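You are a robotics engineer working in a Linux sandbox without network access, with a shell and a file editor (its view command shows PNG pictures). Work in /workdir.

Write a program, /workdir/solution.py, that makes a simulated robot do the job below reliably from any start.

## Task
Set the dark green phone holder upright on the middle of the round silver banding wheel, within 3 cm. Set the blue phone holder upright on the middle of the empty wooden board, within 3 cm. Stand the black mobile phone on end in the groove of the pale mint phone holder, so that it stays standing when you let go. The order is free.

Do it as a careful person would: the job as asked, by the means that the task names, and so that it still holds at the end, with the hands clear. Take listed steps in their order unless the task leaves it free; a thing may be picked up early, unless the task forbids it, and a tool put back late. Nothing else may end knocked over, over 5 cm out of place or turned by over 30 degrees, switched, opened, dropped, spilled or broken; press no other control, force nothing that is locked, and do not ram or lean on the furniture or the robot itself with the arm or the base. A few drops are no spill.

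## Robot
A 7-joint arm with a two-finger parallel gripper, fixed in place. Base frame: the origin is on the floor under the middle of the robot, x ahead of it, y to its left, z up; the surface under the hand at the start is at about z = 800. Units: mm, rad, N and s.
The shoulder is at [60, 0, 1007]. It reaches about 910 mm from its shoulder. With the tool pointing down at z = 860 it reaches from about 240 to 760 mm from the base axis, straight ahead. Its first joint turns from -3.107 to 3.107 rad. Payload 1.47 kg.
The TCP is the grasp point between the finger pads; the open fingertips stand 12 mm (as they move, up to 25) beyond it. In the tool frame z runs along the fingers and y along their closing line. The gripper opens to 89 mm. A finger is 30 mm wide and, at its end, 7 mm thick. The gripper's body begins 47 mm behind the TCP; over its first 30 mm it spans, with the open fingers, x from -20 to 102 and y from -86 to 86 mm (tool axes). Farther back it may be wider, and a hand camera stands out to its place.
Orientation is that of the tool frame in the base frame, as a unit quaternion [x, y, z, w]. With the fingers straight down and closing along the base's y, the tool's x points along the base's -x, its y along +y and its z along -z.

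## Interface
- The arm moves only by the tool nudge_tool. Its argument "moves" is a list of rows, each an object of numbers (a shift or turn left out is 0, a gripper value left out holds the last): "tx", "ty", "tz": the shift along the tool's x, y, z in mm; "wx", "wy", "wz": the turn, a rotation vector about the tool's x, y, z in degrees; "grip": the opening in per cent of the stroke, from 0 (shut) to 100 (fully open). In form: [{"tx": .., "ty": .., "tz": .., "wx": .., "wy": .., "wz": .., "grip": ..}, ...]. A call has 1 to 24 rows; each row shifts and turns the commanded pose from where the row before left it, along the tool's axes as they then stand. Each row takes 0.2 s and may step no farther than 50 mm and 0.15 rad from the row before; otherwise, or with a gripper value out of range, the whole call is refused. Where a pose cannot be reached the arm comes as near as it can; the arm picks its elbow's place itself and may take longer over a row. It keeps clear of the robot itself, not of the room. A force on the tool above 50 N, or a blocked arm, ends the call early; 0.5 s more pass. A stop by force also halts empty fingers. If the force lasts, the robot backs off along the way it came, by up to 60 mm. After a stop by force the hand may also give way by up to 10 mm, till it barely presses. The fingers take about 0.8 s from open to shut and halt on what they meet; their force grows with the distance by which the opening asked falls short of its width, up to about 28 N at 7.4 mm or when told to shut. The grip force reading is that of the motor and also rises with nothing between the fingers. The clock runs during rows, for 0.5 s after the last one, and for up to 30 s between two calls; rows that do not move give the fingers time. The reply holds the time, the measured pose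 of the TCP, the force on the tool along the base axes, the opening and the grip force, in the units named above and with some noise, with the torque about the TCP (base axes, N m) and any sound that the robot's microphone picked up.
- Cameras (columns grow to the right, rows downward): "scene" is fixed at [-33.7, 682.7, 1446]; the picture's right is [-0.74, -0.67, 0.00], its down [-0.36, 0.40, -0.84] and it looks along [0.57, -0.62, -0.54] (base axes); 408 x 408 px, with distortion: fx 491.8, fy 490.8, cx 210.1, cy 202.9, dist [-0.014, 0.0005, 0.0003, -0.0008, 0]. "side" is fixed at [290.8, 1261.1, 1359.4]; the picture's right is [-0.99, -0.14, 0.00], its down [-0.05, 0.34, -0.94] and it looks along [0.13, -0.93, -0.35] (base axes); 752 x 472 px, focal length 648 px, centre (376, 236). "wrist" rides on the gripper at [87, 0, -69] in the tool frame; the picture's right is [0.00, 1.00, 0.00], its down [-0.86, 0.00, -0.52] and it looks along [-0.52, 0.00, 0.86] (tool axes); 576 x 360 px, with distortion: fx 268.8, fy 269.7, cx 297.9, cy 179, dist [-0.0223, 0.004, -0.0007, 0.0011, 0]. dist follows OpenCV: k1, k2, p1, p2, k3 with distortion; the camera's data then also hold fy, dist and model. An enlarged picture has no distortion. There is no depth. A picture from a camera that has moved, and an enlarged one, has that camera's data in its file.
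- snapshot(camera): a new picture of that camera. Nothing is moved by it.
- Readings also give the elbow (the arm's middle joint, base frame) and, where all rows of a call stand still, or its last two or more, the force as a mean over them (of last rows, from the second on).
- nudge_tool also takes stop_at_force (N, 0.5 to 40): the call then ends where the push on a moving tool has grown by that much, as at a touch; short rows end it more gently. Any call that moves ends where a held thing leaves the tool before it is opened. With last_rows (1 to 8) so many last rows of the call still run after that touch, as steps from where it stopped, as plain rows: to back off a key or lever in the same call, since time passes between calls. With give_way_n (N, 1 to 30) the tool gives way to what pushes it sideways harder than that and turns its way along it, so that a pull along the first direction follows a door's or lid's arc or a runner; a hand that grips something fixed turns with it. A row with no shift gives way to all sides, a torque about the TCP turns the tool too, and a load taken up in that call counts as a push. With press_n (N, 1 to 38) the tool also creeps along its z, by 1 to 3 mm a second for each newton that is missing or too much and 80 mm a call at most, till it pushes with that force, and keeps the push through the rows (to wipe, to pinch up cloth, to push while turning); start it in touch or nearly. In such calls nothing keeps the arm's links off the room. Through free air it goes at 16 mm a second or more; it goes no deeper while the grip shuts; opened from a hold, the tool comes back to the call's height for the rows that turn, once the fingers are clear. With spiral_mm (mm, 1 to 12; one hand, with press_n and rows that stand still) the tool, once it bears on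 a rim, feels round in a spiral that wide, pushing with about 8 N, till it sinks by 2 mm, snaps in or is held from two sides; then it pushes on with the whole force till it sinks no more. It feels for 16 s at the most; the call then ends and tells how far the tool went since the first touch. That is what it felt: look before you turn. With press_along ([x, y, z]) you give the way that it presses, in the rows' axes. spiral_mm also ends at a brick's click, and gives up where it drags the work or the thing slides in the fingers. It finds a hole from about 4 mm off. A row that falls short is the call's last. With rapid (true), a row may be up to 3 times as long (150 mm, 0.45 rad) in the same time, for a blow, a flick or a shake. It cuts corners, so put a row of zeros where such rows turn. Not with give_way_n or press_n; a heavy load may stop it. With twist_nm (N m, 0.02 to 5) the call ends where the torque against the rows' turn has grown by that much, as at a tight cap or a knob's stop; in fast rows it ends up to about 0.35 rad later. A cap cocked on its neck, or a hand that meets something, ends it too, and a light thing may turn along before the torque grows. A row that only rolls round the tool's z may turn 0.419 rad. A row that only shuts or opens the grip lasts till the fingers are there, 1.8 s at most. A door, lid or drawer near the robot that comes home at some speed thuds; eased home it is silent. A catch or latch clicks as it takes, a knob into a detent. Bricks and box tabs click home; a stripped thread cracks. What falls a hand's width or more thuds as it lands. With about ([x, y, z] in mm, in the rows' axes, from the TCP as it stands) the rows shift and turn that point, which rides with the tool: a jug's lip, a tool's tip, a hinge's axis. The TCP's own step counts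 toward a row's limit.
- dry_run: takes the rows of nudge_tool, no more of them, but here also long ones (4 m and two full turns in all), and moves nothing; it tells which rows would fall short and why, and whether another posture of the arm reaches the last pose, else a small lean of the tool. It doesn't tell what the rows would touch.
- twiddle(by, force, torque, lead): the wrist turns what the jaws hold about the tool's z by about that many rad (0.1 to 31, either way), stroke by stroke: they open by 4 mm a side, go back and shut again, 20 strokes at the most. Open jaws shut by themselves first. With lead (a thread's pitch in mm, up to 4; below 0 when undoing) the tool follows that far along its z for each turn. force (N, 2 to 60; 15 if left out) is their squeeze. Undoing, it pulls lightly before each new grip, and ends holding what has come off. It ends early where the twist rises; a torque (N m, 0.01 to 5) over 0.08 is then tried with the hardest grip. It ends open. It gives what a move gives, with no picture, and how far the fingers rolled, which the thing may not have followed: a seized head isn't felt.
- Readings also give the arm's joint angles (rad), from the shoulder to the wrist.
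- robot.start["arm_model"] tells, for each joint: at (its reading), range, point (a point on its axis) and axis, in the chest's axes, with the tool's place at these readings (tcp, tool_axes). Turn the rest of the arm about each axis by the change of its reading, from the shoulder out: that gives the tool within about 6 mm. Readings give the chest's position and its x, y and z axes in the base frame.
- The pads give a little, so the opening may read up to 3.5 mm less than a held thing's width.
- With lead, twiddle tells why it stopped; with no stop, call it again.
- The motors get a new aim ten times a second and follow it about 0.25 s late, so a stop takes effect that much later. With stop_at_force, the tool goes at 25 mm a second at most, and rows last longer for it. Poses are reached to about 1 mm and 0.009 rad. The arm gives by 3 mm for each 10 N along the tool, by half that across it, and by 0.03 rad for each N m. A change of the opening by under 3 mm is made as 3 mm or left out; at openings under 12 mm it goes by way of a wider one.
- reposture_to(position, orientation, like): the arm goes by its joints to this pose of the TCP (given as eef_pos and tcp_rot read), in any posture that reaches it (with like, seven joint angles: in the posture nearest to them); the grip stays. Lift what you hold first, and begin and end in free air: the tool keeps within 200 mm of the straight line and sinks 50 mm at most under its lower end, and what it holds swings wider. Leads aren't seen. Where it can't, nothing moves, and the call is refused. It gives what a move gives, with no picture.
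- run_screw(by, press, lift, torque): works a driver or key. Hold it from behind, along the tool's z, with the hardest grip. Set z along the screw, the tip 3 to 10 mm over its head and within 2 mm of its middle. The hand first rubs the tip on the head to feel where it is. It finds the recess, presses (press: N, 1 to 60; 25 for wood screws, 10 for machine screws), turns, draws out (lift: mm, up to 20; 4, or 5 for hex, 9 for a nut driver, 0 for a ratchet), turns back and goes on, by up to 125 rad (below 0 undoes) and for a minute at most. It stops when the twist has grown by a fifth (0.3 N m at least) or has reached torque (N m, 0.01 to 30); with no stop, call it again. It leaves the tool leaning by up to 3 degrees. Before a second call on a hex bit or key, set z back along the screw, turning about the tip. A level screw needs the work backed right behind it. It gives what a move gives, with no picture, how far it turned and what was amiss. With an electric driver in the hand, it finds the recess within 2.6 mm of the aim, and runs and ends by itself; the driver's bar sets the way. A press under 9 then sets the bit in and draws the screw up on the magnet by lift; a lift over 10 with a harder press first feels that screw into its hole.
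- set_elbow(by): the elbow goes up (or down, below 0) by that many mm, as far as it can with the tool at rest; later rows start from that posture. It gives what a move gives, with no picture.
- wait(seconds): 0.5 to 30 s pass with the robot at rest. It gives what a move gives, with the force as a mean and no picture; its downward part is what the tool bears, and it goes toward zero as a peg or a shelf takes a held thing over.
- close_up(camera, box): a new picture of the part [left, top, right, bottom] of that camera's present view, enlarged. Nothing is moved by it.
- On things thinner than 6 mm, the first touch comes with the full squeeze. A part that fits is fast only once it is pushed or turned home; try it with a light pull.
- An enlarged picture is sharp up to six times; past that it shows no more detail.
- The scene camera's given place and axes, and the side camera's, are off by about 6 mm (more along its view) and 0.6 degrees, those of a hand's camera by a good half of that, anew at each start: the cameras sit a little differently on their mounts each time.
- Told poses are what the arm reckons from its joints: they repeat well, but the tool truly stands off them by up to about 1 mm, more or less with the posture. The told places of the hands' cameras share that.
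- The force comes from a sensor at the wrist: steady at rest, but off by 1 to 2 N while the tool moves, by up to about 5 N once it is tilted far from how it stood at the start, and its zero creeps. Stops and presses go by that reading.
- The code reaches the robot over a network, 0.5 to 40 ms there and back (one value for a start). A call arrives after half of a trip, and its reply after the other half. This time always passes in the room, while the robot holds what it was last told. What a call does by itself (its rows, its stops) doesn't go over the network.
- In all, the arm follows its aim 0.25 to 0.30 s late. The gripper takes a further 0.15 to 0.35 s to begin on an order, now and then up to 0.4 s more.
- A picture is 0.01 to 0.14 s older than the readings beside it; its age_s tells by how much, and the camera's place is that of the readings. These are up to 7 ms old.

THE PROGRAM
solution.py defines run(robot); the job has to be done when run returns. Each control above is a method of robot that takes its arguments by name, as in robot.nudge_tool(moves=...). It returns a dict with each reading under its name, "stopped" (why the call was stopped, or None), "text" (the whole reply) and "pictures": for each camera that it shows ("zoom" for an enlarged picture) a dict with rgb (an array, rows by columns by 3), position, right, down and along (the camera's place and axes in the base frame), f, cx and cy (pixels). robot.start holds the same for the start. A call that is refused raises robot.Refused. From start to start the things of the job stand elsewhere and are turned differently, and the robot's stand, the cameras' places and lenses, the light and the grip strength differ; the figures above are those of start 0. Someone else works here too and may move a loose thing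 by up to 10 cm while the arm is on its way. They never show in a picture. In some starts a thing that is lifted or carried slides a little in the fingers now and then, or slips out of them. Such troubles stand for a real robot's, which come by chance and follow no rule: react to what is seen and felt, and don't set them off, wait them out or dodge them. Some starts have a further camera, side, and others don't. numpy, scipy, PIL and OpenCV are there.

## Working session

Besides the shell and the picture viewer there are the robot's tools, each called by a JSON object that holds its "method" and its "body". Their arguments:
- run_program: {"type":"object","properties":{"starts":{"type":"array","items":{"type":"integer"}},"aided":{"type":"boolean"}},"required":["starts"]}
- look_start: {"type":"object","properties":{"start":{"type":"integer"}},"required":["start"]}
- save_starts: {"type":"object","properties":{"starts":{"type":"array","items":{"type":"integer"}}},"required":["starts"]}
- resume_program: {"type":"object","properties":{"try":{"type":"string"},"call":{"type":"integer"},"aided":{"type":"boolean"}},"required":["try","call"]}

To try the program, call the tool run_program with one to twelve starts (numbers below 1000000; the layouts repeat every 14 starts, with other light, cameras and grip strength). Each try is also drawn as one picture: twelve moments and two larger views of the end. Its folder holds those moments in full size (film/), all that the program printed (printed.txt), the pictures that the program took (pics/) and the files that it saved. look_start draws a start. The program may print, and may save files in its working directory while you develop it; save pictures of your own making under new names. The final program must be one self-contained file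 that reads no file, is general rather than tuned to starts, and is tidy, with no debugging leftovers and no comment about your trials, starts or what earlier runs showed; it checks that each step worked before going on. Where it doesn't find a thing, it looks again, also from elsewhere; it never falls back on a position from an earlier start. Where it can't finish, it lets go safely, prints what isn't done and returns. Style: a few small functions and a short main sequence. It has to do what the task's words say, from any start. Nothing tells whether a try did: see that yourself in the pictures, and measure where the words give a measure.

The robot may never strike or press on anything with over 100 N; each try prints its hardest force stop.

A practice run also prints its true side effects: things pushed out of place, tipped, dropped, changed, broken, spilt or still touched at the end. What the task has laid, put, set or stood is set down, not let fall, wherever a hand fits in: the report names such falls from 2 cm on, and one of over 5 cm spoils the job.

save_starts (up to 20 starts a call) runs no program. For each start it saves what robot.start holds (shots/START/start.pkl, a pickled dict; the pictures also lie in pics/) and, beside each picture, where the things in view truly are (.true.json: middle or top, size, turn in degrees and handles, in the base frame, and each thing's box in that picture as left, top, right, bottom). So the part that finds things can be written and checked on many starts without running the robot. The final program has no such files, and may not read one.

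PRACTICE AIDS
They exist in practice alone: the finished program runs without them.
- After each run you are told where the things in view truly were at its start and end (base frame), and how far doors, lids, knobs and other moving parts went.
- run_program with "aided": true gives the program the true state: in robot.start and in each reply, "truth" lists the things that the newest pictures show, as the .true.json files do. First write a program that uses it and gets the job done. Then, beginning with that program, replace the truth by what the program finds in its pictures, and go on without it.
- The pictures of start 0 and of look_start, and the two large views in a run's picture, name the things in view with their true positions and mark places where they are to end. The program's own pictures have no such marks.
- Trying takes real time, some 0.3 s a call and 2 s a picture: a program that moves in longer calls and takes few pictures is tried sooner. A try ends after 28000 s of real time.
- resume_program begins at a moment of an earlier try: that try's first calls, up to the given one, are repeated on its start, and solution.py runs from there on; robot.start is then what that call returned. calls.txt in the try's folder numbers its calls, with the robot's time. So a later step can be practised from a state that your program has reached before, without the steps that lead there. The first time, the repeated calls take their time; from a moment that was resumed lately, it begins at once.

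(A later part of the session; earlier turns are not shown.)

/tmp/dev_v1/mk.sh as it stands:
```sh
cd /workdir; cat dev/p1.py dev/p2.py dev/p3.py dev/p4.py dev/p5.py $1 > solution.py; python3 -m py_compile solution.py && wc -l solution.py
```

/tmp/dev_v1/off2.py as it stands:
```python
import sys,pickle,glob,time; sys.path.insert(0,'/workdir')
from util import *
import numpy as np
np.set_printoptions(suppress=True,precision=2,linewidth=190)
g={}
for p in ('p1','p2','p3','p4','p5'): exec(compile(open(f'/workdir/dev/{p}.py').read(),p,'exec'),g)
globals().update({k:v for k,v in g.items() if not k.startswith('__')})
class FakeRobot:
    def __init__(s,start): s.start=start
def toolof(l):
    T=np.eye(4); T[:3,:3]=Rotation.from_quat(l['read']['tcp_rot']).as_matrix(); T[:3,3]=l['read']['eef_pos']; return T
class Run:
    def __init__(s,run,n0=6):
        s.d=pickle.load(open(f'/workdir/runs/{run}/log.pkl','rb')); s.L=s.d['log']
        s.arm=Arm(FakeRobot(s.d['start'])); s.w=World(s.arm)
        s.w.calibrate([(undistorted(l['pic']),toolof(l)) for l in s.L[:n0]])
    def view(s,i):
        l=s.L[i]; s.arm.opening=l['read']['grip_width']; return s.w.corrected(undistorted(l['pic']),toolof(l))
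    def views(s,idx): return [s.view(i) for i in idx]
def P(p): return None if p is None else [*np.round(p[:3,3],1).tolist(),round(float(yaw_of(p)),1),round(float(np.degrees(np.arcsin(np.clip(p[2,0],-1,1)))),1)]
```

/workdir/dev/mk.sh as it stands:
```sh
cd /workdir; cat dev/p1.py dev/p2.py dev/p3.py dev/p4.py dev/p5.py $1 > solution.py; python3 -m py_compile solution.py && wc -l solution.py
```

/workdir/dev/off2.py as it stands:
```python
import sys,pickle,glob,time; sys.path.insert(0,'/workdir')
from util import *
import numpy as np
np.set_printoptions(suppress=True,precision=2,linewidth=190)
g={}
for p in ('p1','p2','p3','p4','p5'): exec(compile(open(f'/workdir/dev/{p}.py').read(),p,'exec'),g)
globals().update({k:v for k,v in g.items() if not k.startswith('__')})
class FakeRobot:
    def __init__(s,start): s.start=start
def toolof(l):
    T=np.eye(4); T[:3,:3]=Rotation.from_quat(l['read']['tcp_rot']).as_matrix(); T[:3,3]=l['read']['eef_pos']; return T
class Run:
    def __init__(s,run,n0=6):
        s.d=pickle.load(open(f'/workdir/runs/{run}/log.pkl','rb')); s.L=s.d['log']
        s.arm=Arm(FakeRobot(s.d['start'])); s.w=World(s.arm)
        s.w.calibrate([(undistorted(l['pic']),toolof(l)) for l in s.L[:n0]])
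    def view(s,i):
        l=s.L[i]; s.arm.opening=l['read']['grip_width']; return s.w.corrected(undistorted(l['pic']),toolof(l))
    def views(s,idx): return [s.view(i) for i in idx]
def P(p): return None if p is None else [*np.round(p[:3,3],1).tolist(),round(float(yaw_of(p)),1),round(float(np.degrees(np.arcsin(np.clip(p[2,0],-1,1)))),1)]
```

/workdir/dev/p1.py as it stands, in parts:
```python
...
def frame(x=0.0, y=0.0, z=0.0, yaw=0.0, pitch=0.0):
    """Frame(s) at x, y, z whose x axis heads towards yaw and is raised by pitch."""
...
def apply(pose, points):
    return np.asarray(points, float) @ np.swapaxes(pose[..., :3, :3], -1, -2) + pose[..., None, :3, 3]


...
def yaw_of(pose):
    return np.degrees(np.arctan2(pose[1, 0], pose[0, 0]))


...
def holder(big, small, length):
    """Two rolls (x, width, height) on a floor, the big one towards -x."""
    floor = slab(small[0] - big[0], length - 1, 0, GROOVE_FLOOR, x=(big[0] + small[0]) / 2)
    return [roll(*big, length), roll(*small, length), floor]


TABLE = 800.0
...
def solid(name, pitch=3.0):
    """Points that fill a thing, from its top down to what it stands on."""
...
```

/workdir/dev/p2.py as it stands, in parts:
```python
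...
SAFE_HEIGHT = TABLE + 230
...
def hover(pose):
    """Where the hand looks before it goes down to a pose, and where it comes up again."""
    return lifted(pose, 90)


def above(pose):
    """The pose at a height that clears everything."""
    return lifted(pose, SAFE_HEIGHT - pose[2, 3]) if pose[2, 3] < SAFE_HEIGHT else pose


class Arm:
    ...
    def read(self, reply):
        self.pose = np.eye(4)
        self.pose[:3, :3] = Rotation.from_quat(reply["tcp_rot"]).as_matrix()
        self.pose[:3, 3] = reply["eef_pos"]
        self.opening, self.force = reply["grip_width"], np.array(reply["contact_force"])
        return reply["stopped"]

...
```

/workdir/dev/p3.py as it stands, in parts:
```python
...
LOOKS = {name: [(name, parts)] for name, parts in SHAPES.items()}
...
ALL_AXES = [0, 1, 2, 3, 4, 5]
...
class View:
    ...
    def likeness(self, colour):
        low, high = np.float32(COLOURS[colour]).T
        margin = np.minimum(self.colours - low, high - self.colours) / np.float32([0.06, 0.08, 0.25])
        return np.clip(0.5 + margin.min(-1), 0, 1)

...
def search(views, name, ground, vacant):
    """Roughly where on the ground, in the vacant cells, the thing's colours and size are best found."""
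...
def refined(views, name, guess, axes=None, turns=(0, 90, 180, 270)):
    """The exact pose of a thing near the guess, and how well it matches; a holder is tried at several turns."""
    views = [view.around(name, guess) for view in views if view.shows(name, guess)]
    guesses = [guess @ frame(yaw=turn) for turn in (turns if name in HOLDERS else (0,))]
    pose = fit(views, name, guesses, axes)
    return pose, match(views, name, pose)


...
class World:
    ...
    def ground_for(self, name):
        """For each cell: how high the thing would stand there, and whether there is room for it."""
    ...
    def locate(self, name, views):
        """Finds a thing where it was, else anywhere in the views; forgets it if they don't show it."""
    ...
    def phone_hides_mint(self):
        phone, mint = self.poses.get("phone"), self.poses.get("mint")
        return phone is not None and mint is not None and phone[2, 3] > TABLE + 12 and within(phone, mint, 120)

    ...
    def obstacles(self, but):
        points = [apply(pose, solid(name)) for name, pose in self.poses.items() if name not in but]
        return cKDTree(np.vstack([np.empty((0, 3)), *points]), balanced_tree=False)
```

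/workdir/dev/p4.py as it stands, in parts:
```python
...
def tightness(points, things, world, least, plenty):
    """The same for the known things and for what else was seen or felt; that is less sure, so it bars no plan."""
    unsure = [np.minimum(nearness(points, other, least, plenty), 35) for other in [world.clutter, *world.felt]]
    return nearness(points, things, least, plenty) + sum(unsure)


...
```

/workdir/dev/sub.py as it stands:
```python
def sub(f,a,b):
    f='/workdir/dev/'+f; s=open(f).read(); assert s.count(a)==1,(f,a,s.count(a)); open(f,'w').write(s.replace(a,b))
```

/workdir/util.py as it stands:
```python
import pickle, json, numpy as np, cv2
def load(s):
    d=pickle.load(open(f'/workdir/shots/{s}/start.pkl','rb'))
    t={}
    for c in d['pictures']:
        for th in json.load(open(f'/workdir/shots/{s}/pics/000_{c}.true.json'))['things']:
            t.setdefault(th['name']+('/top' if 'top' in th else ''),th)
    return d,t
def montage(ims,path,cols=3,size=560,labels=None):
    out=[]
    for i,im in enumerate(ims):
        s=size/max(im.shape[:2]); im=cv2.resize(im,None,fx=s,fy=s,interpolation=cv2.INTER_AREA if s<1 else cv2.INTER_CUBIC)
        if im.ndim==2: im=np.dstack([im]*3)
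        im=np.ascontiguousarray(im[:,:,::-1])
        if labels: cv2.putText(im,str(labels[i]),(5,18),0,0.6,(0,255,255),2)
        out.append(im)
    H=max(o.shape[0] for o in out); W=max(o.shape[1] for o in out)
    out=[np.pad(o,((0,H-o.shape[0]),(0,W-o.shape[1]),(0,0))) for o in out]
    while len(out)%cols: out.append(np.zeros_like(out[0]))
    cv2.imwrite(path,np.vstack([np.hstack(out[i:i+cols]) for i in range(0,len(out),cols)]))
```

```bash
cd /workdir; grep -E "green|SETB" runs/020_start10/events.txt | cut -c1-125 | awk '$1>86'; cat > /tmp/t8.py <<'E'
exec(open('/workdir/dev/off2.py').read())
R=Run('020_start10',7); w=R.w
idx=[i for i,l in enumerate(R.L) if 47<=l['n']<=74]; V=R.views(idx)
print([t for i in idx for t in R.L[i]['truth'] if t['name'].startswith('dark')][-1])
for n in ('wheel','board'): w.locate(n,V)
rough=search(V,'green',*w.ground_for('green')); print(P(rough))
pose,s=refined(V,'green',rough); print(P(pose),s)
for gss in (pose,rough,pose@frame(z=20)):
    p,s=refined(V,'green',gss,ALL_AXES); print(P(p),round(s,2),np.degrees(np.arccos(p[2,2])))
for c in R.d['calls']:
    if 96<=c['n']<=112 and c['name']!='snapshot':
        r=c['rep']; kw=c['kw']; ww=[t.get('top') for t in r.get('truth') or [] if t['name']=='banding wheel top']
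        print(c['n'],c['name'],len(kw.get('moves',[])),kw.get('stop_at_force',''),r.get('eef_pos'),r.get('contact_force'),r.get('grip_width'),ww,(r.get('stopped') or '')[:50])
montage([R.L[i]['pic']['rgb'] for i,l in enumerate(R.L) if 75<=l['n']<=108][:6],'/tmp/m.png',cols=3,size=480)
E
python3 /tmp/t8.py
```

```text
87 131.8 locate green 1 [664.3, -217.8, 800.0, 85.8, 0.0] 0.58
87 131.8 plan green at [-16.0, 0.0, 21.0] head 0 tilt 0 turn -30 lift 90 cpu 2.5
92 143.5 locate green 1 [657.9, -251.9, 800.0, 74.2, 0.0] 0.7
92 143.5 plan green at [-16.0, 0.0, 21.0] head 0 tilt 0 turn 0 lift 90 cpu 2.4
97 152.0 locate green 1 [658.2, -251.4, 800.0, 74.9, 0.0] 0.66
101 155.8 locate green 1 [658.9, -251.9, 800.0, 74.6, 0.0] 0.73
106 164.0 check green [659.2, -249.2, 889.8, 74.7, 8.4] slide [-0.4, 3.0] 8.4 0.81 73.6 27.9 Fz -1.3
109 169.9 check green [639.5, -363.9, 890.7, 74.7, -0.1] slide [-0.7, 3.9] 8.2 0.83 73.6 28.1 Fz -1.3
112 172.1 check green [639.6, -368.6, 892.4, 74.7, -0.5] slide [-0.4, 3.6] 7.8 0.83 73.6 28.0 Fz -1.2
114 173.2 check green [639.5, -368.8, 892.1, 74.7, 0.0] slide [-0.7, 4.0] 8.3 0.84 73.6 28.5 Fz -1.3
120 181.3 check green [637.1, -375.7, 862.1, 74.2, -0.5] slide [-0.4, 3.8] 7.9 0.83 73.6 27.9 Fz -0.1
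148 211.0 locate green 8 [636.7, -375.5, 860.0, -105.5, 0.0]  0.61 0.61
{'name': 'dark green phone holder', 'centre': [659.0, -252.0, 817.0], 'size': [85.0, 74.0, 34.0], 'yaw': -105.0, 'tilt': 0, 'foot_top_z': [800.0, 834.0]}
[660.0, -244.0, 800.0, 75.0, 0.0]
[658.5, -250.5, 800.0, -106.0, 0.0] 0.6352547484970252
[659.3, -249.4, 796.3, -106.0, -2.9] 0.64 2.9489953580284114
[660.5, -246.8, 794.0, -104.9, -10.5] 0.64 10.49615092557143
[660.5, -247.2, 793.6, -105.3, -9.4] 0.64 9.36205657328551
96 wait 0  [640.0, -259.9, 910.2] [-0.1, -0.2, -0.3] 43.2 [[640.0, -370.0, 860.0]] 
98 nudge_tool 1  [640.0, -259.9, 910.2] [0.0, -0.1, -0.1] 88.4 [[640.0, -370.0, 860.0]] 
99 nudge_tool 3  [654.5, -266.6, 862.5] [0.2, -0.1, -0.1] 88.4 [[640.0, -370.0, 860.0]] 
100 wait 0  [654.2, -266.5, 861.7] [0.1, 0.0, -0.2] 88.4 [[640.0, -370.0, 860.0]] 
102 nudge_tool 9 5.0 [655.2, -266.7, 820.4] [-0.1, -0.1, 0.0] 88.4 [[640.0, -370.0, 860.0]] 
103 nudge_tool 1  [655.2, -267.1, 820.3] [0.3, -0.2, -0.2] 73.6 [[640.0, -370.0, 860.0]] 
104 nudge_tool 11  [654.5, -266.6, 911.2] [0.0, -0.4, -1.4] 73.6 [[638.0, -374.0, 860.0]] 
105 wait 0  [654.4, -266.5, 911.0] [0.0, -0.3, -1.3] 73.6 [[638.0, -374.0, 860.0]] 
107 nudge_tool 21  [635.7, -377.8, 915.0] [0.3, 0.1, -1.4] 73.6 [[638.0, -374.0, 860.0]] 
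108 wait 0  [635.7, -377.6, 915.2] [0.2, 0.1, -1.3] 73.6 [[638.0, -374.0, 860.0]] 
110 nudge_tool 2  [635.5, -382.7, 916.3] [0.0, 0.1, -1.4] 73.6 [[638.0, -374.0, 860.0]] 
111 wait 0  [635.7, -382.5, 916.7] [0.0, 0.1, -1.2] 73.6 [[638.0, -374.0, 860.0]] 
```

View /tmp/m.png

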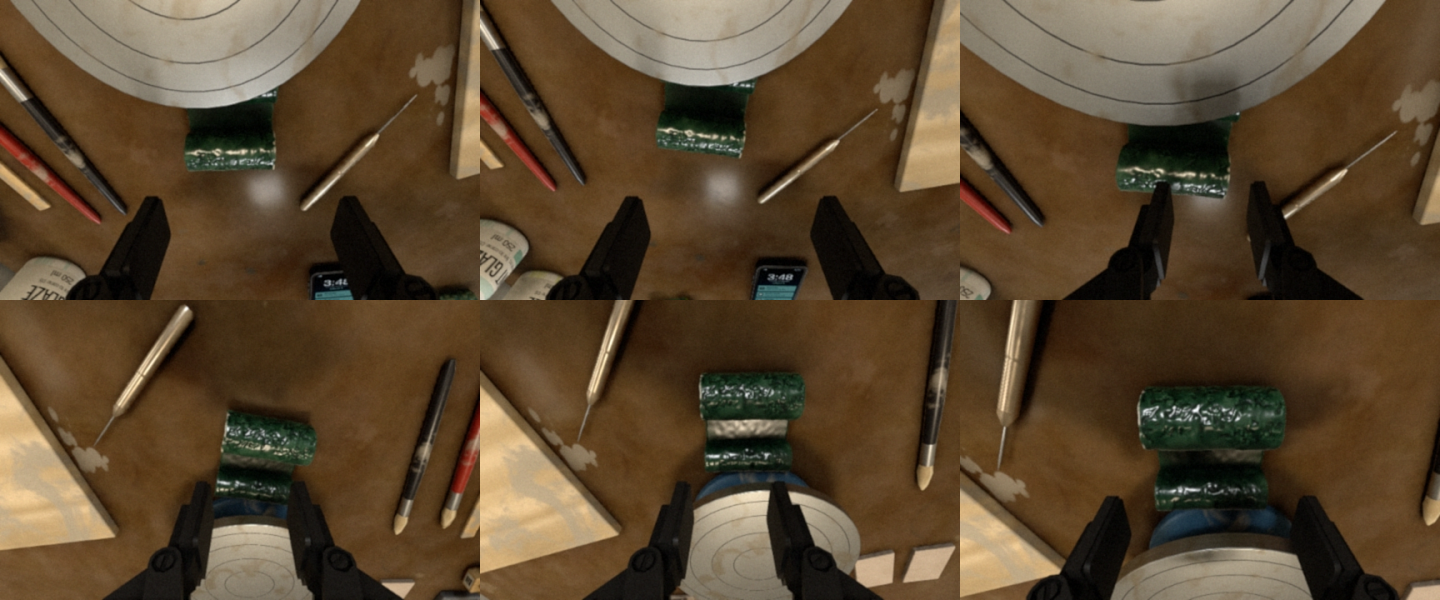

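```bash
cd /workdir; sh dev/mk.sh; awk 'length>120{print FILENAME":"FNR": "length}' dev/p[1-5].py; python3 -m pyflakes solution.py 2>&1 | head; python3 - <<'E'
import ast,re
s=open('/workdir/solution.py').read(); t=ast.parse(s)
names=set()
for n in ast.walk(t):
    if isinstance(n,(ast.FunctionDef,ast.ClassDef)): names.add(n.name)
    if isinstance(n,ast.Name) and isinstance(n.ctx,ast.Store): names.add(n.id)
    if isinstance(n,ast.arg): names.add(n.arg)
    if isinstance(n,ast.alias): names.add((n.asname or n.name).split('.')[0])
    if isinstance(n,ast.Attribute) and isinstance(n.ctx,ast.Store): names.add(n.attr)
print([n for n in names if len(re.findall(r'\b'+re.escape(n)+r'\b',s))<2])
print(sorted(((n.end_lineno-n.lineno+1,n.name) for n in ast.walk(t) if isinstance(n,ast.FunctionDef)),reverse=True)[:8])
E
for l in $(awk 'length>120{print FILENAME":"FNR}' dev/p[1-5].py); do sed -n "${l#*:}p" ${l%:*}; done; sed -n '/^class World/,/^# -.*planning/p' solution.py
```

```text
1019 solution.py
dev/p1.py:74: 122
dev/p2.py:154: 123
dev/p3.py:176: 121
dev/p4.py:73: 125
python3.13: No module named pyflakes
['run']
[(27, 'fit'), (22, 'run'), (21, 'survey'), (19, 'clutter'), (18, 'make_plan'), (17, 'stand_phone'), (17, 'search'), (17, 'mount_error')]
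    return np.linalg.norm(step[:3, 3]) <= distance and Rotation.from_matrix(step[:3, :3]).magnitude() <= np.radians(angle)
        way = [pose for pose in (hover(self.pose), above(self.pose)) if self.pose[2, 3] + 5 < pose[2, 3] < SAFE_HEIGHT + 1]
    maps = [(view, parts, (view.likeness(colour) - 0.35) * view.free) for view in views for colour, parts in LOOKS[name]]
    costs = (tightness(apply(frame(x, y, TABLE, yaw_of(pose)), solid(name, 10.0)), world.obstacles(but={name}), world, 5, 45)
class World:
    """What the hand camera has shown of the things on the table."""

    def __init__(self, arm):
        self.arm, self.poses, self.felt = arm, {}, []
        self.clutter = self.mount_error = self.table_colour = None

    def shoot(self):
        """A picture from here, and the tool's pose."""
        self.arm.rest()
        return undistorted(self.arm.robot.snapshot(camera="wrist")["pictures"]["wrist"]), self.arm.pose

    def calibrate(self, shots):
        views = [view for view, _ in shots]
        self.mount_error = mount_error(views, np.mean([np.linalg.solve(tool, view.pose) for view, tool in shots], 0))
        self.table_colour = np.median([view.colours[:200] for view in views], (0, 1, 2))

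    def corrected(self, view, tool):
        """The view from the camera's true place, less the fingers and the table's colour."""
        view = View(view.lens, nudged(view.pose, self.mount_error), view.free, view.colours - self.table_colour)
        finger = finger_points(self.arm.opening)
        return view.without([finger, finger * [1, -1, 1]], tool)

    def view(self):
        return self.corrected(*self.shoot())

    def pose(self, name):
        if name not in self.poses:
            raise Setback(f"the {TITLES[name]} is not to be seen")
        return self.poses[name]

    def ground_for(self, name):
        """For each cell: how high the thing would stand there, and whether there is room for it."""
        ground, vacant = np.full(AREA.shape[:2], TABLE), np.ones(AREA.shape[:2], bool)
        for other, pose in self.poses.items():
            covered = overhead(AREA[0, 0], ground.shape).outline(SHAPES[other], pose) > 0
            if other not in BASES:
                vacant &= ~covered
            elif name not in BASES:
                ground[covered] += top_of(other)
        return ground, (vacant | (name in BASES)) & (np.linalg.norm(AREA, axis=-1) > ROBOT_RADIUS)

    def locate(self, name, views):
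        """Finds a thing where it was, else anywhere in the views; forgets it if they don't show it."""
        last = self.poses.pop(name, None)
        pose, score = (None, 0) if last is None else refined(views, name, last, turns=(0, 90, 270))
        if score < GOOD_MATCH:
            pose, score = refined(views, name, search(views, name, *self.ground_for(name)))
        if score >= GOOD_MATCH:
            self.poses[name] = pose

    def locate_loose(self, name, views):
        """Finds a thing afresh that may also lean on something; the phone may stand in the groove."""
        self.poses.pop(name, None)
        rough = search(views, name, *self.ground_for(name))
        pose, score = refined(views, name, rough)
        guesses = [pose if name in HOLDERS else rough] + self.resting_poses(name)
        tilted, better = max((refined(views, name, guess, ALL_AXES) for guess in guesses), key=itemgetter(1))
        if better > score + 0.02 and tilted[2, 3] > pose[2, 3] + 4:
            pose, score = tilted, better
        if score >= GOOD_MATCH:
            self.poses[name] = pose

    def resting_poses(self, name):
        """The phone's poses when it leans in the groove on either end."""
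        if name != "phone" or "mint" not in self.poses:
            return []
        groove = self.poses["mint"] @ frame(GROOVE_X + 4, 0, GROOVE_FLOOR + 2, 180, 90 - REST_LEAN)
        return [groove @ np.linalg.inv(foot) for foot in FEET]

    def phone_hides_mint(self):
        phone, mint = self.poses.get("phone"), self.poses.get("mint")
        return phone is not None and mint is not None and phone[2, 3] > TABLE + 12 and within(phone, mint, 120)

    def survey(self):
        """Finds all things from above, and looks from more places if one is missing."""
        shots, before_mint = [], []
        if "mint" in self.poses:
            before_mint = [(*apply(self.poses["mint"], [[140, 0, 0]])[0, :2], yaw_of(self.poses["mint"]) + 180, 42)]
        for stations in (before_mint + STATIONS, MORE_STATIONS):
            for x, y, heading, tilt in stations:
                with suppress(self.arm.robot.Refused):
                    self.arm.travel(tool_frame(x, y, TABLE + 320, heading, tilt))
                    shots.append(self.shoot())
            if self.mount_error is None:
                self.calibrate(shots)
            views = [self.corrected(*shot) for shot in shots]
            for name in SHAPES:
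                if name in LOOSE:
                    self.locate_loose(name, views)
                elif not (name == "mint" and self.phone_hides_mint()):
                    self.locate(name, views)
            if set(SHAPES) - set(self.poses) <= {"lime"}:
                break
        self.clutter = cKDTree(clutter(views, self.poses), balanced_tree=False)

    def stays_put(self, name):
        """Looks for a thing from here; tells whether it is where it was."""
        last = self.pose(name)
        self.locate(name, [self.view()])
        return within(last, self.pose(name), 7, 7)

    def note_touch(self):
        """Takes note that something unseen is in the way of the fingertips."""
        half = self.arm.opening / 2
        tips = grid(np.arange(-16, 17, 2), [-half - 7, -half, half, half + 7], [fingertip(self.arm.opening)])
        self.felt.append(cKDTree(apply(self.arm.pose, tips)))

    def obstacles(self, but):
        points = [apply(pose, solid(name)) for name, pose in self.poses.items() if name not in but]
        return cKDTree(np.vstack([np.empty((0, 3)), *points]), balanced_tree=False)


# ---------------------------------------------------------------- planning
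```

```bash
cd /workdir/dev; python3 - <<'E'
from sub import sub
sub('p1.py','''    return np.linalg.norm(step[:3, 3]) <= distance and Rotation.from_matrix(step[:3, :3]).magnitude() <= np.radians(angle)''',
'''    turn = np.degrees(Rotation.from_matrix(step[:3, :3]).magnitude())
    return np.linalg.norm(step[:3, 3]) <= distance and turn <= angle''')
sub('p2.py','''        way = [pose for pose in (hover(self.pose), above(self.pose)) if self.pose[2, 3] + 5 < pose[2, 3] < SAFE_HEIGHT + 1]
''','''        height = self.pose[2, 3]
        way = [pose for pose in (hover(self.pose), above(self.pose)) if height + 5 < pose[2, 3] < SAFE_HEIGHT + 1]
''')
sub('p3.py','''    maps = [(view, parts, (view.likeness(colour) - 0.35) * view.free) for view in views for colour, parts in LOOKS[name]]''',
'''    maps = [(view, parts, (view.likeness(colour) - 0.35) * view.free)
            for view in views for colour, parts in LOOKS[name]]''')
sub('p4.py','''    costs = (tightness(apply(frame(x, y, TABLE, yaw_of(pose)), solid(name, 10.0)), world.obstacles(but={name}), world, 5, 45)
''','''    spots = apply(frame(x, y, TABLE, yaw_of(pose)), solid(name, 10.0))
    costs = (tightness(spots, world.obstacles(but={name}), world, 5, 45)
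''')
sub('p3.py','''    def phone_hides_mint(self):
''','''    def phone_hides_mint(self):
        """Whether the phone stands or leans on the mint holder."""
''')
sub('p3.py','''    def obstacles(self, but):
''','''    def obstacles(self, but):
        """Points that fill all known things but these."""
''')
E
cd /workdir; sh dev/mk.sh dev/harness.py
```

```text
1090 solution.py
```

{"method": "run_program", "body": {"starts": [264,273,277,244,261,24,235,238]}}

```text
start 264: the program ran to its end; ended at 392 s after 254 calls; force stops 0; side effects: none; picture: runs/021_start264/film.png
truly, at the start (base frame, mm): dark green phone holder middle [693.0, 175.0, 817.0], turned -3.0 degrees; banding wheel top top [640.0, -170.0, 860.0], turned -90.0 degrees; blue phone holder middle [697.0, 67.0, 818.0], turned 0.0 degrees; ware board top [344.0, 126.0, 812.0], turned 92.0 degrees; mobile phone middle [553.0, 296.0, 805.0], turned -4.0 degrees; mint phone holder groove top [430.0, 350.0, 806.0], turned -90.0 degrees; mint phone holder middle [430.0, 358.0, 820.0], turned -90.0 degrees; ware board middle [344.0, 126.0, 806.0], turned 92.0 degrees; needle tool middle [561.0, 21.0, 805.0], turned -138.0 degrees; lime green phone holder middle [775.0, 325.0, 820.0], turned -171.0 degrees
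truly, at the end (base frame, mm): dark green phone holder middle [639.0, -170.0, 877.0], turned -4.0 degrees; banding wheel top top [640.0, -170.0, 860.0], turned -90.0 degrees; blue phone holder middle [342.0, 128.0, 830.0], turned -91.0 degrees; ware board top [343.0, 126.0, 812.0], turned 92.0 degrees; mobile phone middle [430.0, 378.0, 878.0], turned 0.0 degrees; mint phone holder groove top [430.0, 351.0, 806.0], turned -90.0 degrees; needle tool middle [561.0, 21.0, 805.0], turned -138.0 degrees; lime green phone holder middle [775.0, 325.0, 820.0], turned -171.0 degrees; banding wheel middle [640.0, -170.0, 854.0], turned to -0.2 degrees (shut 0.0, open 360.0); mint phone holder middle [430.0, 359.0, 820.0], turned -90.0 degrees; lime glaze jar lid middle [965.0, 220.0, 889.0], turned -90.0 degrees; ware board middle [343.0, 126.0, 806.0], turned 92.0 degrees; mint glaze jar lid middle [973.0, 105.0, 889.0], turned -96.0 degrees; black glaze brush middle [814.0, -75.0, 806.0], turned -87.0 degrees; banding wheel base middle [640.0, -170.0, 820.0], turned -90.0 degrees
truly, parts that move: banding wheel turns from 0 (shut) to 360 (open) degrees: 0 at the start, -0.7 to 0 on the way, -0.2 at the end; phone side button slides from 0 (shut) to 1 (open) mm: -0 at the start, -0 to -0 on the way, -0 at the end; volume down button slides from 0 (shut) to 1 (open) mm: -0 at the start, -0 to -0 on the way, -0 at the end; volume up button slides from 0 (shut) to 1 (open) mm: -0 at the start, -0 to -0 on the way, -0 at the end
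  stopped 48 stopped in row 8: the held thing left the tool; the commande
Setback: a move was stopped: stopped in row 8: the held thing left the tool; the commanded pose is now the measured one
  stopped 51 stopped in row 3: the held thing left the tool; the commande
Done: both holders are in place and the phone stands in the groove.

start 273: the program ran to its end; ended at 311 s after 215 calls; force stops 0; side effects: none; picture: runs/021_start273/film.png
truly, at the start (base frame, mm): dark green phone holder middle [700.0, 42.0, 817.0], turned -25.0 degrees; banding wheel top top [640.0, -170.0, 860.0], turned -90.0 degrees; blue phone holder middle [818.0, 212.0, 818.0], turned 163.0 degrees; ware board top [327.0, -93.0, 812.0], turned -115.0 degrees; mobile phone middle [591.0, 294.0, 805.0], turned 46.0 degrees; mint phone holder groove top [430.0, 350.0, 806.0], turned -90.0 degrees; mint phone holder middle [430.0, 358.0, 820.0], turned -90.0 degrees; needle tool middle [561.0, 21.0, 805.0], turned -138.0 degrees
truly, at the end (base frame, mm): dark green phone holder middle [640.0, -170.0, 877.0], turned -25.0 degrees; banding wheel top top [640.0, -170.0, 860.0], turned -89.0 degrees; blue phone holder middle [328.0, -94.0, 830.0], turned -76.0 degrees; ware board top [327.0, -93.0, 812.0], turned -115.0 degrees; mobile phone middle [431.0, 377.0, 878.0], turned 0.0 degrees; mint phone holder groove top [430.0, 349.0, 806.0], turned -90.0 degrees; needle tool middle [561.0, 21.0, 805.0], turned -138.0 degrees; lime green phone holder middle [775.0, 325.0, 820.0], turned -171.0 degrees; mint phone holder middle [430.0, 358.0, 820.0], turned -90.0 degrees; banding wheel middle [640.0, -170.0, 854.0], turned to 0.7 degrees (shut 0.0, open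 360.0); lime glaze jar lid middle [965.0, 220.0, 889.0], turned -90.0 degrees; mint glaze jar lid middle [973.0, 105.0, 889.0], turned -96.0 degrees; black glaze brush middle [814.0, -75.0, 806.0], turned -87.0 degrees; banding wheel base middle [640.0, -170.0, 820.0], turned -90.0 degrees
truly, parts that move: banding wheel turns from 0 (shut) to 360 (open) degrees: 0 at the start, -1.1 to 0.7 on the way, 0.7 at the end; kiln door latch turns from 0 (shut) to 90 (open) degrees: -0 at the start, -0 to -0 on the way, -0 at the end; kiln power switch turns from -12 (shut) to 12 (open) degrees: -12 at the start, -12 to -12 on the way, -12 at the end; volume down button slides from 0 (shut) to 1 (open) mm: -0 at the start, -0 to -0 on the way, -0 at the end; phone side button slides from 0 (shut) to 1 (open) mm: -0 at the start, -0 to -0 on the way, -0 at the end; volume up button slides from 0 (shut) to 1 (open) mm: -0 at the start, -0 to -0 on the way, -0 at the end
Done: both holders are in place and the phone stands in the groove.

start 277: the program ran to its end; ended at 331 s after 227 calls; force stops 0; side effects: none; picture: runs/021_start277/film.png
truly, at the start (base frame, mm): dark green phone holder middle [595.0, 437.0, 817.0], turned 74.0 degrees; banding wheel top top [690.0, -170.0, 860.0], turned -90.0 degrees; blue phone holder middle [910.0, 193.0, 818.0], turned -161.0 degrees; ware board top [379.0, -103.0, 812.0], turned 102.0 degrees; mobile phone middle [745.0, 111.0, 805.0], turned 166.0 degrees; mint phone holder groove top [480.0, 350.0, 806.0], turned -90.0 degrees; mint phone holder middle [480.0, 358.0, 820.0], turned -90.0 degrees
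truly, at the end (base frame, mm): dark green phone holder middle [689.0, -168.0, 877.0], turned 75.0 degrees; banding wheel top top [690.0, -170.0, 860.0], turned -89.0 degrees; blue phone holder middle [378.0, -105.0, 830.0], turned -100.0 degrees; ware board top [379.0, -103.0, 812.0], turned 102.0 degrees; mobile phone middle [480.0, 377.0, 878.0], turned 0.0 degrees; mint phone holder groove top [480.0, 350.0, 806.0], turned -90.0 degrees; needle tool middle [611.0, 21.0, 805.0], turned -138.0 degrees; mint phone holder middle [480.0, 358.0, 820.0], turned -90.0 degrees; lime green phone holder middle [825.0, 325.0, 820.0], turned -171.0 degrees; banding wheel middle [690.0, -170.0, 854.0], turned to 0.6 degrees (shut 0.0, open 360.0)
truly, parts that move: banding wheel turns from 0 (shut) to 360 (open) degrees: 0 at the start, 0 to 0.6 on the way, 0.6 at the end; phone side button slides from 0 (shut) to 1 (open) mm: -0 at the start, -0 to -0 on the way, -0 at the end; volume up button slides from 0 (shut) to 1 (open) mm: -0 at the start, -0 to -0 on the way, -0 at the end
Done: both holders are in place and the phone stands in the groove.

start 244: the program ran to its end; ended at 327 s after 219 calls; force stops 0; side effects: none; picture: runs/021_start244/film.png
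truly, at the start (base frame, mm): dark green phone holder middle [704.0, 264.0, 817.0], turned -92.0 degrees; banding wheel top top [640.0, -120.0, 860.0], turned -90.0 degrees; blue phone holder middle [807.0, 194.0, 818.0], turned 81.0 degrees; ware board top [304.0, 114.0, 812.0], turned -106.0 degrees; mobile phone middle [551.0, 263.0, 805.0], turned -32.0 degrees; mint phone holder groove top [430.0, 400.0, 806.0], turned -90.0 degrees; needle tool middle [561.0, 71.0, 805.0], turned -138.0 degrees; banding wheel middle [640.0, -120.0, 854.0], turned to 0.0 degrees (shut 0.0, open 360.0); banding wheel base middle [640.0, -120.0, 820.0], turned -90.0 degrees; ware board middle [304.0, 114.0, 806.0], turned -106.0 degrees; black glaze brush middle [814.0, -25.0, 806.0], turned -87.0 degrees; bisque phone holder middle [500.0, -299.0, 818.0], turned -10.0 degrees; red glaze brush middle [859.0, -20.0, 806.0], turned -82.0 degrees; damp clay phone holder middle [639.0, -301.0, 819.0], turned 10.0 degrees
truly, at the end (base frame, mm): dark green phone holder middle [640.0, -122.0, 877.0], turned -92.0 degrees; banding wheel top top [640.0, -120.0, 860.0], turned -90.0 degrees; blue phone holder middle [302.0, 115.0, 830.0], turned 20.0 degrees; ware board top [304.0, 114.0, 812.0], turned -106.0 degrees; mobile phone middle [429.0, 426.0, 878.0], turned 0.0 degrees; mint phone holder groove top [430.0, 399.0, 806.0], turned -90.0 degrees; needle tool middle [561.0, 71.0, 805.0], turned -138.0 degrees; banding wheel middle [640.0, -120.0, 854.0], turned to -0.3 degrees (shut 0.0, open 360.0); lime green phone holder middle [775.0, 375.0, 820.0], turned -171.0 degrees; banding wheel base middle [640.0, -120.0, 820.0], turned -90.0 degrees; black glaze brush middle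 [814.0, -25.0, 806.0], turned -87.0 degrees; mint glaze jar lid middle [973.0, 155.0, 889.0], turned -96.0 degrees; lime glaze jar lid middle [965.0, 270.0, 889.0], turned -90.0 degrees; red glaze brush middle [859.0, -20.0, 806.0], turned -82.0 degrees; mint phone holder middle [430.0, 408.0, 820.0], turned -90.0 degrees; ware board middle [304.0, 114.0, 806.0], turned -106.0 degrees
truly, parts that move: banding wheel turns from 0 (shut) to 360 (open) degrees: 0 at the start, -0.3 to 0 on the way, -0.3 at the end; kiln door latch turns from 0 (shut) to 90 (open) degrees: -0 at the start, -0 to -0 on the way, -0 at the end; kiln power switch turns from -12 (shut) to 12 (open) degrees: -12 at the start, -12 to -12 on the way, -12 at the end; phone side button slides from 0 (shut) to 1 (open) mm: -0 at the start, -0 to -0 on the way, -0 at the end; volume down button slides from 0 (shut) to 1 (open) mm: -0 at the start, -0 to -0 on the way, -0 at the end; volume up button slides from 0 (shut) to 1 (open) mm: -0 at the start, -0 to -0 on the way, -0 at the end
Done: both holders are in place and the phone stands in the groove.

start 261: the program ran to its end; ended at 309 s after 219 calls; force stops 0; side effects: none; picture: runs/021_start261/film.png
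truly, at the start (base frame, mm): dark green phone holder middle [730.0, 88.0, 817.0], turned -83.0 degrees; banding wheel top top [640.0, -170.0, 860.0], turned -90.0 degrees; blue phone holder middle [854.0, 153.0, 818.0], turned -62.0 degrees; ware board top [352.0, 71.0, 812.0], turned 95.0 degrees; mobile phone middle [552.0, 350.0, 805.0], turned -161.0 degrees; mint phone holder groove top [430.0, 350.0, 806.0], turned -90.0 degrees; mint phone holder middle [430.0, 358.0, 820.0], turned -90.0 degrees; ware board middle [352.0, 71.0, 806.0], turned 95.0 degrees; needle tool middle [561.0, 21.0, 805.0], turned -138.0 degrees
truly, at the end (base frame, mm): dark green phone holder middle [639.0, -170.0, 877.0], turned -84.0 degrees; banding wheel top top [640.0, -170.0, 860.0], turned -90.0 degrees; blue phone holder middle [354.0, 70.0, 830.0], turned 29.0 degrees; ware board top [352.0, 71.0, 812.0], turned 95.0 degrees; mobile phone middle [430.0, 377.0, 878.0], turned 0.0 degrees; mint phone holder groove top [430.0, 350.0, 806.0], turned -90.0 degrees; needle tool middle [561.0, 21.0, 805.0], turned -138.0 degrees; lime green phone holder middle [775.0, 325.0, 820.0], turned -171.0 degrees; mint phone holder middle [430.0, 358.0, 820.0], turned -90.0 degrees; banding wheel middle [640.0, -170.0, 854.0], turned to -0.3 degrees (shut 0.0, open 360.0); ware board middle [352.0, 71.0, 806.0], turned 95.0 degrees; lime glaze jar lid middle [965.0, 220.0, 889.0], turned -90.0 degrees; mint glaze jar lid middle [973.0, 105.0, 889.0], turned -96.0 degrees; black glaze brush middle [814.0, -75.0, 806.0], turned -87.0 degrees; banding wheel base middle [640.0, -170.0, 820.0], turned -90.0 degrees
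truly, parts that move: banding wheel turns from 0 (shut) to 360 (open) degrees: 0 at the start, -0.3 to 0 on the way, -0.3 at the end; volume down button slides from 0 (shut) to 1 (open) mm: -0 at the start, -0 to -0 on the way, -0 at the end; phone side button slides from 0 (shut) to 1 (open) mm: -0 at the start, -0 to -0 on the way, -0 at the end; volume up button slides from 0 (shut) to 1 (open) mm: -0 at the start, -0 to -0 on the way, -0 at the end
Done: both holders are in place and the phone stands in the groove.

start 24: the program ran to its end; ended at 377 s after 261 calls; force stops 0; side effects: none; picture: runs/021_start24/film.png
truly, at the start (base frame, mm): dark green phone holder middle [735.0, -78.0, 817.0], turned -113.0 degrees; banding wheel top top [640.0, -370.0, 860.0], turned -90.0 degrees; blue phone holder middle [806.0, 225.0, 818.0], turned -89.0 degrees; ware board top [324.0, -253.0, 812.0], turned 6.0 degrees; mobile phone middle [599.0, 72.0, 805.0], turned 171.0 degrees; mint phone holder groove top [430.0, 150.0, 806.0], turned -90.0 degrees; mint phone holder middle [430.0, 158.0, 820.0], turned -90.0 degrees; needle tool middle [561.0, -179.0, 805.0], turned -138.0 degrees; ware board middle [324.0, -253.0, 806.0], turned 6.0 degrees
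truly, at the end (base frame, mm): dark green phone holder middle [640.0, -372.0, 877.0], turned -113.0 degrees; banding wheel top top [640.0, -370.0, 860.0], turned -90.0 degrees; blue phone holder middle [325.0, -255.0, 830.0], turned -28.0 degrees; ware board top [324.0, -253.0, 812.0], turned 6.0 degrees; mobile phone middle [430.0, 177.0, 878.0], turned 1.0 degrees; mint phone holder groove top [430.0, 150.0, 806.0], turned -89.0 degrees; lime green phone holder middle [775.0, 125.0, 820.0], turned -171.0 degrees; mint phone holder middle [430.0, 159.0, 820.0], turned -89.0 degrees; green glaze jar lid middle [973.0, 135.0, 889.0], turned -81.0 degrees; blue glaze jar lid middle [965.0, 250.0, 889.0], turned -81.0 degrees; lime glaze jar lid middle [965.0, 20.0, 889.0], turned -90.0 degrees; thick dowel middle [789.0, 410.0, 813.0], turned -86.0 degrees; slab guide stick middle [630.0, 472.0, 815.0], turned -90.0 degrees; needle tool middle [561.0, -179.0, 805.0], turned -138.0 degrees
truly, parts that move: banding wheel turns from 0 (shut) to 360 (open) degrees: 0 at the start, 0 to 0.1 on the way, 0 at the end; volume up button slides from 0 (shut) to 1 (open) mm: -0 at the start, -0 to -0 on the way, -0 at the end; volume down button slides from 0 (shut) to 1 (open) mm: -0 at the start, -0 to -0 on the way, -0 at the end; phone side button slides from 0 (shut) to 1 (open) mm: -0 at the start, -0 to -0 on the way, -0 at the end
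  stopped 168 stopped in row 5: the held thing left the tool; the commande
Setback: a move was stopped: stopped in row 5: the held thing left the tool; the commanded pose is now the measured one
Done: both holders are in place and the phone stands in the groove.

start 235: the program ran to its end; ended at 317 s after 225 calls; force stops 0; side effects: none; picture: runs/021_start235/film.png
truly, at the start (base frame, mm): dark green phone holder middle [595.0, 437.0, 817.0], turned 74.0 degrees; banding wheel top top [690.0, -170.0, 860.0], turned -90.0 degrees; blue phone holder middle [910.0, 193.0, 818.0], turned -161.0 degrees; ware board top [379.0, -103.0, 812.0], turned 102.0 degrees; mobile phone middle [745.0, 111.0, 805.0], turned 166.0 degrees; mint phone holder groove top [480.0, 350.0, 806.0], turned -90.0 degrees; mint phone holder middle [480.0, 358.0, 820.0], turned -90.0 degrees
truly, at the end (base frame, mm): dark green phone holder middle [691.0, -170.0, 877.0], turned 73.0 degrees; banding wheel top top [690.0, -170.0, 860.0], turned -90.0 degrees; blue phone holder middle [378.0, -106.0, 830.0], turned -100.0 degrees; ware board top [379.0, -103.0, 812.0], turned 102.0 degrees; mobile phone middle [479.0, 377.0, 878.0], turned -1.0 degrees; mint phone holder groove top [480.0, 350.0, 806.0], turned -91.0 degrees; needle tool middle [611.0, 21.0, 805.0], turned -138.0 degrees; phone side button middle [518.0, 386.0, 898.0], slid to -0.0 (shut 0.0, open 1.0); mint phone holder middle [480.0, 359.0, 820.0], turned -91.0 degrees; lime green phone holder middle [825.0, 325.0, 820.0], turned -171.0 degrees; banding wheel middle [690.0, -170.0, 854.0], turned to -0.2 degrees (shut 0.0, open 360.0)
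truly, parts that move: banding wheel turns from 0 (shut) to 360 (open) degrees: 0 at the start, -0.4 to 0 on the way, -0.2 at the end; kiln door latch turns from 0 (shut) to 90 (open) degrees: -0 at the start, -0 to -0 on the way, -0 at the end; phone side button slides from 0 (shut) to 1 (open) mm: -0 at the start, -0 to -0 on the way, -0 at the end; volume down button slides from 0 (shut) to 1 (open) mm: -0 at the start, -0 to -0 on the way, -0 at the end; volume up button slides from 0 (shut) to 1 (open) mm: -0 at the start, -0 to -0 on the way, -0 at the end
Done: both holders are in place and the phone stands in the groove.

start 238: the program ran to its end; ended at 370 s after 260 calls; force stops 0; side effects: none; picture: runs/021_start238/film.png
truly, at the start (base frame, mm): dark green phone holder middle [589.0, 169.0, 817.0], turned -41.0 degrees; banding wheel top top [640.0, -170.0, 860.0], turned -90.0 degrees; blue phone holder middle [715.0, 147.0, 818.0], turned 52.0 degrees; ware board top [344.0, 82.0, 812.0], turned 90.0 degrees; mobile phone middle [556.0, 351.0, 805.0], turned -8.0 degrees; mint phone holder groove top [430.0, 350.0, 806.0], turned -90.0 degrees; ware board middle [344.0, 82.0, 806.0], turned 90.0 degrees; needle tool middle [561.0, 21.0, 805.0], turned -138.0 degrees; mint phone holder middle [430.0, 358.0, 820.0], turned -90.0 degrees
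truly, at the end (base frame, mm): dark green phone holder middle [640.0, -170.0, 877.0], turned -70.0 degrees; banding wheel top top [640.0, -170.0, 860.0], turned -90.0 degrees; blue phone holder middle [344.0, 84.0, 830.0], turned 132.0 degrees; ware board top [344.0, 82.0, 812.0], turned 90.0 degrees; mobile phone middle [429.0, 377.0, 878.0], turned 0.0 degrees; mint phone holder groove top [430.0, 350.0, 806.0], turned -90.0 degrees; needle tool middle [561.0, 21.0, 805.0], turned -138.0 degrees; lime green phone holder middle [775.0, 325.0, 820.0], turned -171.0 degrees; mint phone holder middle [430.0, 358.0, 820.0], turned -90.0 degrees; banding wheel middle [640.0, -170.0, 854.0], turned to -0.2 degrees (shut 0.0, open 360.0); lime glaze jar lid middle [965.0, 220.0, 889.0], turned -90.0 degrees; mint glaze jar lid middle [973.0, 105.0, 889.0], turned -96.0 degrees; ware board middle [344.0, 82.0, 806.0], turned 90.0 degrees; black glaze brush middle [814.0, -75.0, 806.0], turned -87.0 degrees; banding wheel base middle [640.0, -170.0, 820.0], turned -90.0 degrees
truly, parts that move: banding wheel turns from 0 (shut) to 360 (open) degrees: 0 at the start, -0.2 to 0.7 on the way, -0.2 at the end; kiln door latch turns from 0 (shut) to 90 (open) degrees: -0 at the start, -0 to -0 on the way, -0 at the end; kiln power switch turns from -12 (shut) to 12 (open) degrees: -12 at the start, -12 to -12 on the way, -12 at the end; phone side button slides from 0 (shut) to 1 (open) mm: -0 at the start, -0 to -0 on the way, -0 at the end; volume down button slides from 0 (shut) to 1 (open) mm: -0 at the start, -0 to -0 on the way, -0 at the end; volume up button slides from 0 (shut) to 1 (open) mm: -0 at the start, -0 to -0 on the way, -0 at the end
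Setback: the blue holder has slipped
  stopped 114 stopped in row 3: the held thing left the tool; the commande
Done: both holders are in place and the phone stands in the groove.
```

```bash
cd /workdir; grep -h LEANS runs/021_*/events.txt | cut -c1-120; grep -h "SETB" runs/021_*/events.txt | cut -c1-80; python3 - <<'E'
import pickle,glob,numpy as np,re
for f in sorted(glob.glob('/workdir/runs/021_*/log.pkl')):
    d=pickle.load(open(f,'rb')); C=d['calls']; out=[]
    for k,(a,c) in enumerate(zip(C,C[1:])):
        m=c['kw'].get('moves')
        if m and len(m)==1 and m[0].get('grip')==0:
            w=[x for x in C[:k] if x['name']=='wait'][-1]
            out.append((c['rep']['grip_width'],round(a['rep']['contact_force'][2]-w['rep']['contact_force'][2],1),round(c['rep']['contact_force'][2]-w['rep']['contact_force'][2],1)))
    F=max(np.linalg.norm(c['rep']['contact_force']) for c in C if 'contact_force' in c['rep'])
    low={}
    for l in open(f.replace('log.pkl','events.txt')):
        w=l.split()
        if w[2]=='locate' and 'None' not in l:
            s=max(float(x) for x in l.split(']')[-1].split() if x!='LEANS'); low[w[3]]=min(low.get(w[3],1),s)
    print(f.split('/')[-2],out,'maxF %.1f'%F,low)
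E
```

```text
225 316.7 locate phone 8 [480.5, 384.8, 874.6, 88.5, 66.4] LEANS 0.21 0.21 0.71 0.51
260 369.9 locate phone 8 [429.2, 379.5, 874.4, 87.8, 66.5] LEANS 0.2 0.21 0.75 0.45
261 377.1 locate phone 8 [430.4, 183.5, 870.7, 90.1, 66.6] LEANS 0.23 0.77 0.78 0.49
219 326.8 locate phone 8 [428.7, 431.7, 874.3, 88.0, 66.2] LEANS 0.25 0.27 0.79 0.52
219 309.1 locate phone 8 [431.2, 382.2, 874.0, 89.9, 66.4] LEANS 0.2 0.45 0.78 0.5
77 115.7 locate blue 8 [473.7, 77.3, 807.8, -0.1, -16.7] LEANS 0.81 0.85
134 201.2 locate blue 8 [473.8, 77.2, 807.4, 0.0, -16.2] LEANS 0.81 0.85
254 392.0 locate phone 8 [429.5, 384.8, 875.8, 89.3, 66.4] LEANS 0.21 0.71 0.77 0.48
215 311.0 locate phone 8 [431.5, 381.6, 873.7, 90.8, 66.0] LEANS 0.17 0.66 0.65 0.52
227 331.2 locate phone 8 [480.7, 383.7, 875.9, 89.6, 67.1] LEANS 0.2 0.4 0.63 0.54
111 160.4 SETBACK the blue holder has slipped
168 245.8 SETBACK a move was stopped: stopped in row 5: the held thing left the 
48 84.4 SETBACK a move was stopped: stopped in row 8: the held thing left the to
021_start235 [(73.5, 0.0, 0.1), (74.3, 0.6, 0.7), (77.3, -0.3, -0.2)] maxF 2.7 {'wheel': 0.6, 'board': 0.86, 'phone': 0.71, 'lime': 0.73, 'green': 0.75, 'blue': 0.85, 'mint': 0.96}
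021_start238 [(73.2, -0.3, 0.0), (74.0, 0.1, -0.1), (74.4, 0.3, 0.0), (76.8, 0.0, -0.1)] maxF 5.8 {'wheel': 0.64, 'board': 0.77, 'phone': 0.75, 'lime': 0.73, 'green': 0.77, 'blue': 0.85, 'mint': 0.95}
021_start24 [(73.6, 0.5, 0.5), (34.6, 1.6, 0.3), (77.2, 0.5, 0.3), (76.9, -0.2, -0.1)] maxF 2.7 {'wheel': 0.69, 'board': 0.72, 'phone': 0.78, 'lime': 0.73, 'green': 0.7, 'blue': 0.86, 'mint': 0.93}
021_start244 [(73.2, 0.4, -0.1), (76.1, 0.4, 0.5), (76.8, -0.6, -0.1)] maxF 2.4 {'wheel': 0.67, 'board': 0.83, 'phone': 0.79, 'lime': 0.72, 'green': 0.71, 'blue': 0.78, 'mint': 0.92}
021_start261 [(73.2, 0.2, -0.3), (76.0, 0.3, 0.3), (76.8, -0.4, -0.2)] maxF 3.1 {'wheel': 0.67, 'board': 0.81, 'phone': 0.78, 'lime': 0.72, 'green': 0.72, 'blue': 0.87, 'mint': 0.93}
021_start264 [(75.6, 0.0, 0.2), (73.5, -0.2, -0.4), (74.4, -0.4, -0.3), (76.9, 0.2, 0.1)] maxF 18.1 {'wheel': 0.66, 'board': 0.82, 'phone': 0.77, 'lime': 0.73, 'green': 0.83, 'blue': 0.76, 'mint': 0.94}
021_start273 [(73.5, -0.3, -0.3), (74.5, -0.3, 1.8), (76.8, -0.1, 1.0)] maxF 2.4 {'wheel': 0.47, 'board': 0.76, 'phone': 0.49, 'lime': 0.71, 'green': 0.81, 'blue': 0.84, 'mint': 0.93}
021_start277 [(73.1, -0.1, 2.0), (74.5, -0.1, -0.1), (76.8, -0.1, 0.3)] maxF 2.5 {'wheel': 0.46, 'board': 0.84, 'phone': 0.48, 'lime': 0.72, 'green': 0.66, 'blue': 0.83, 'mint': 0.84}
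```

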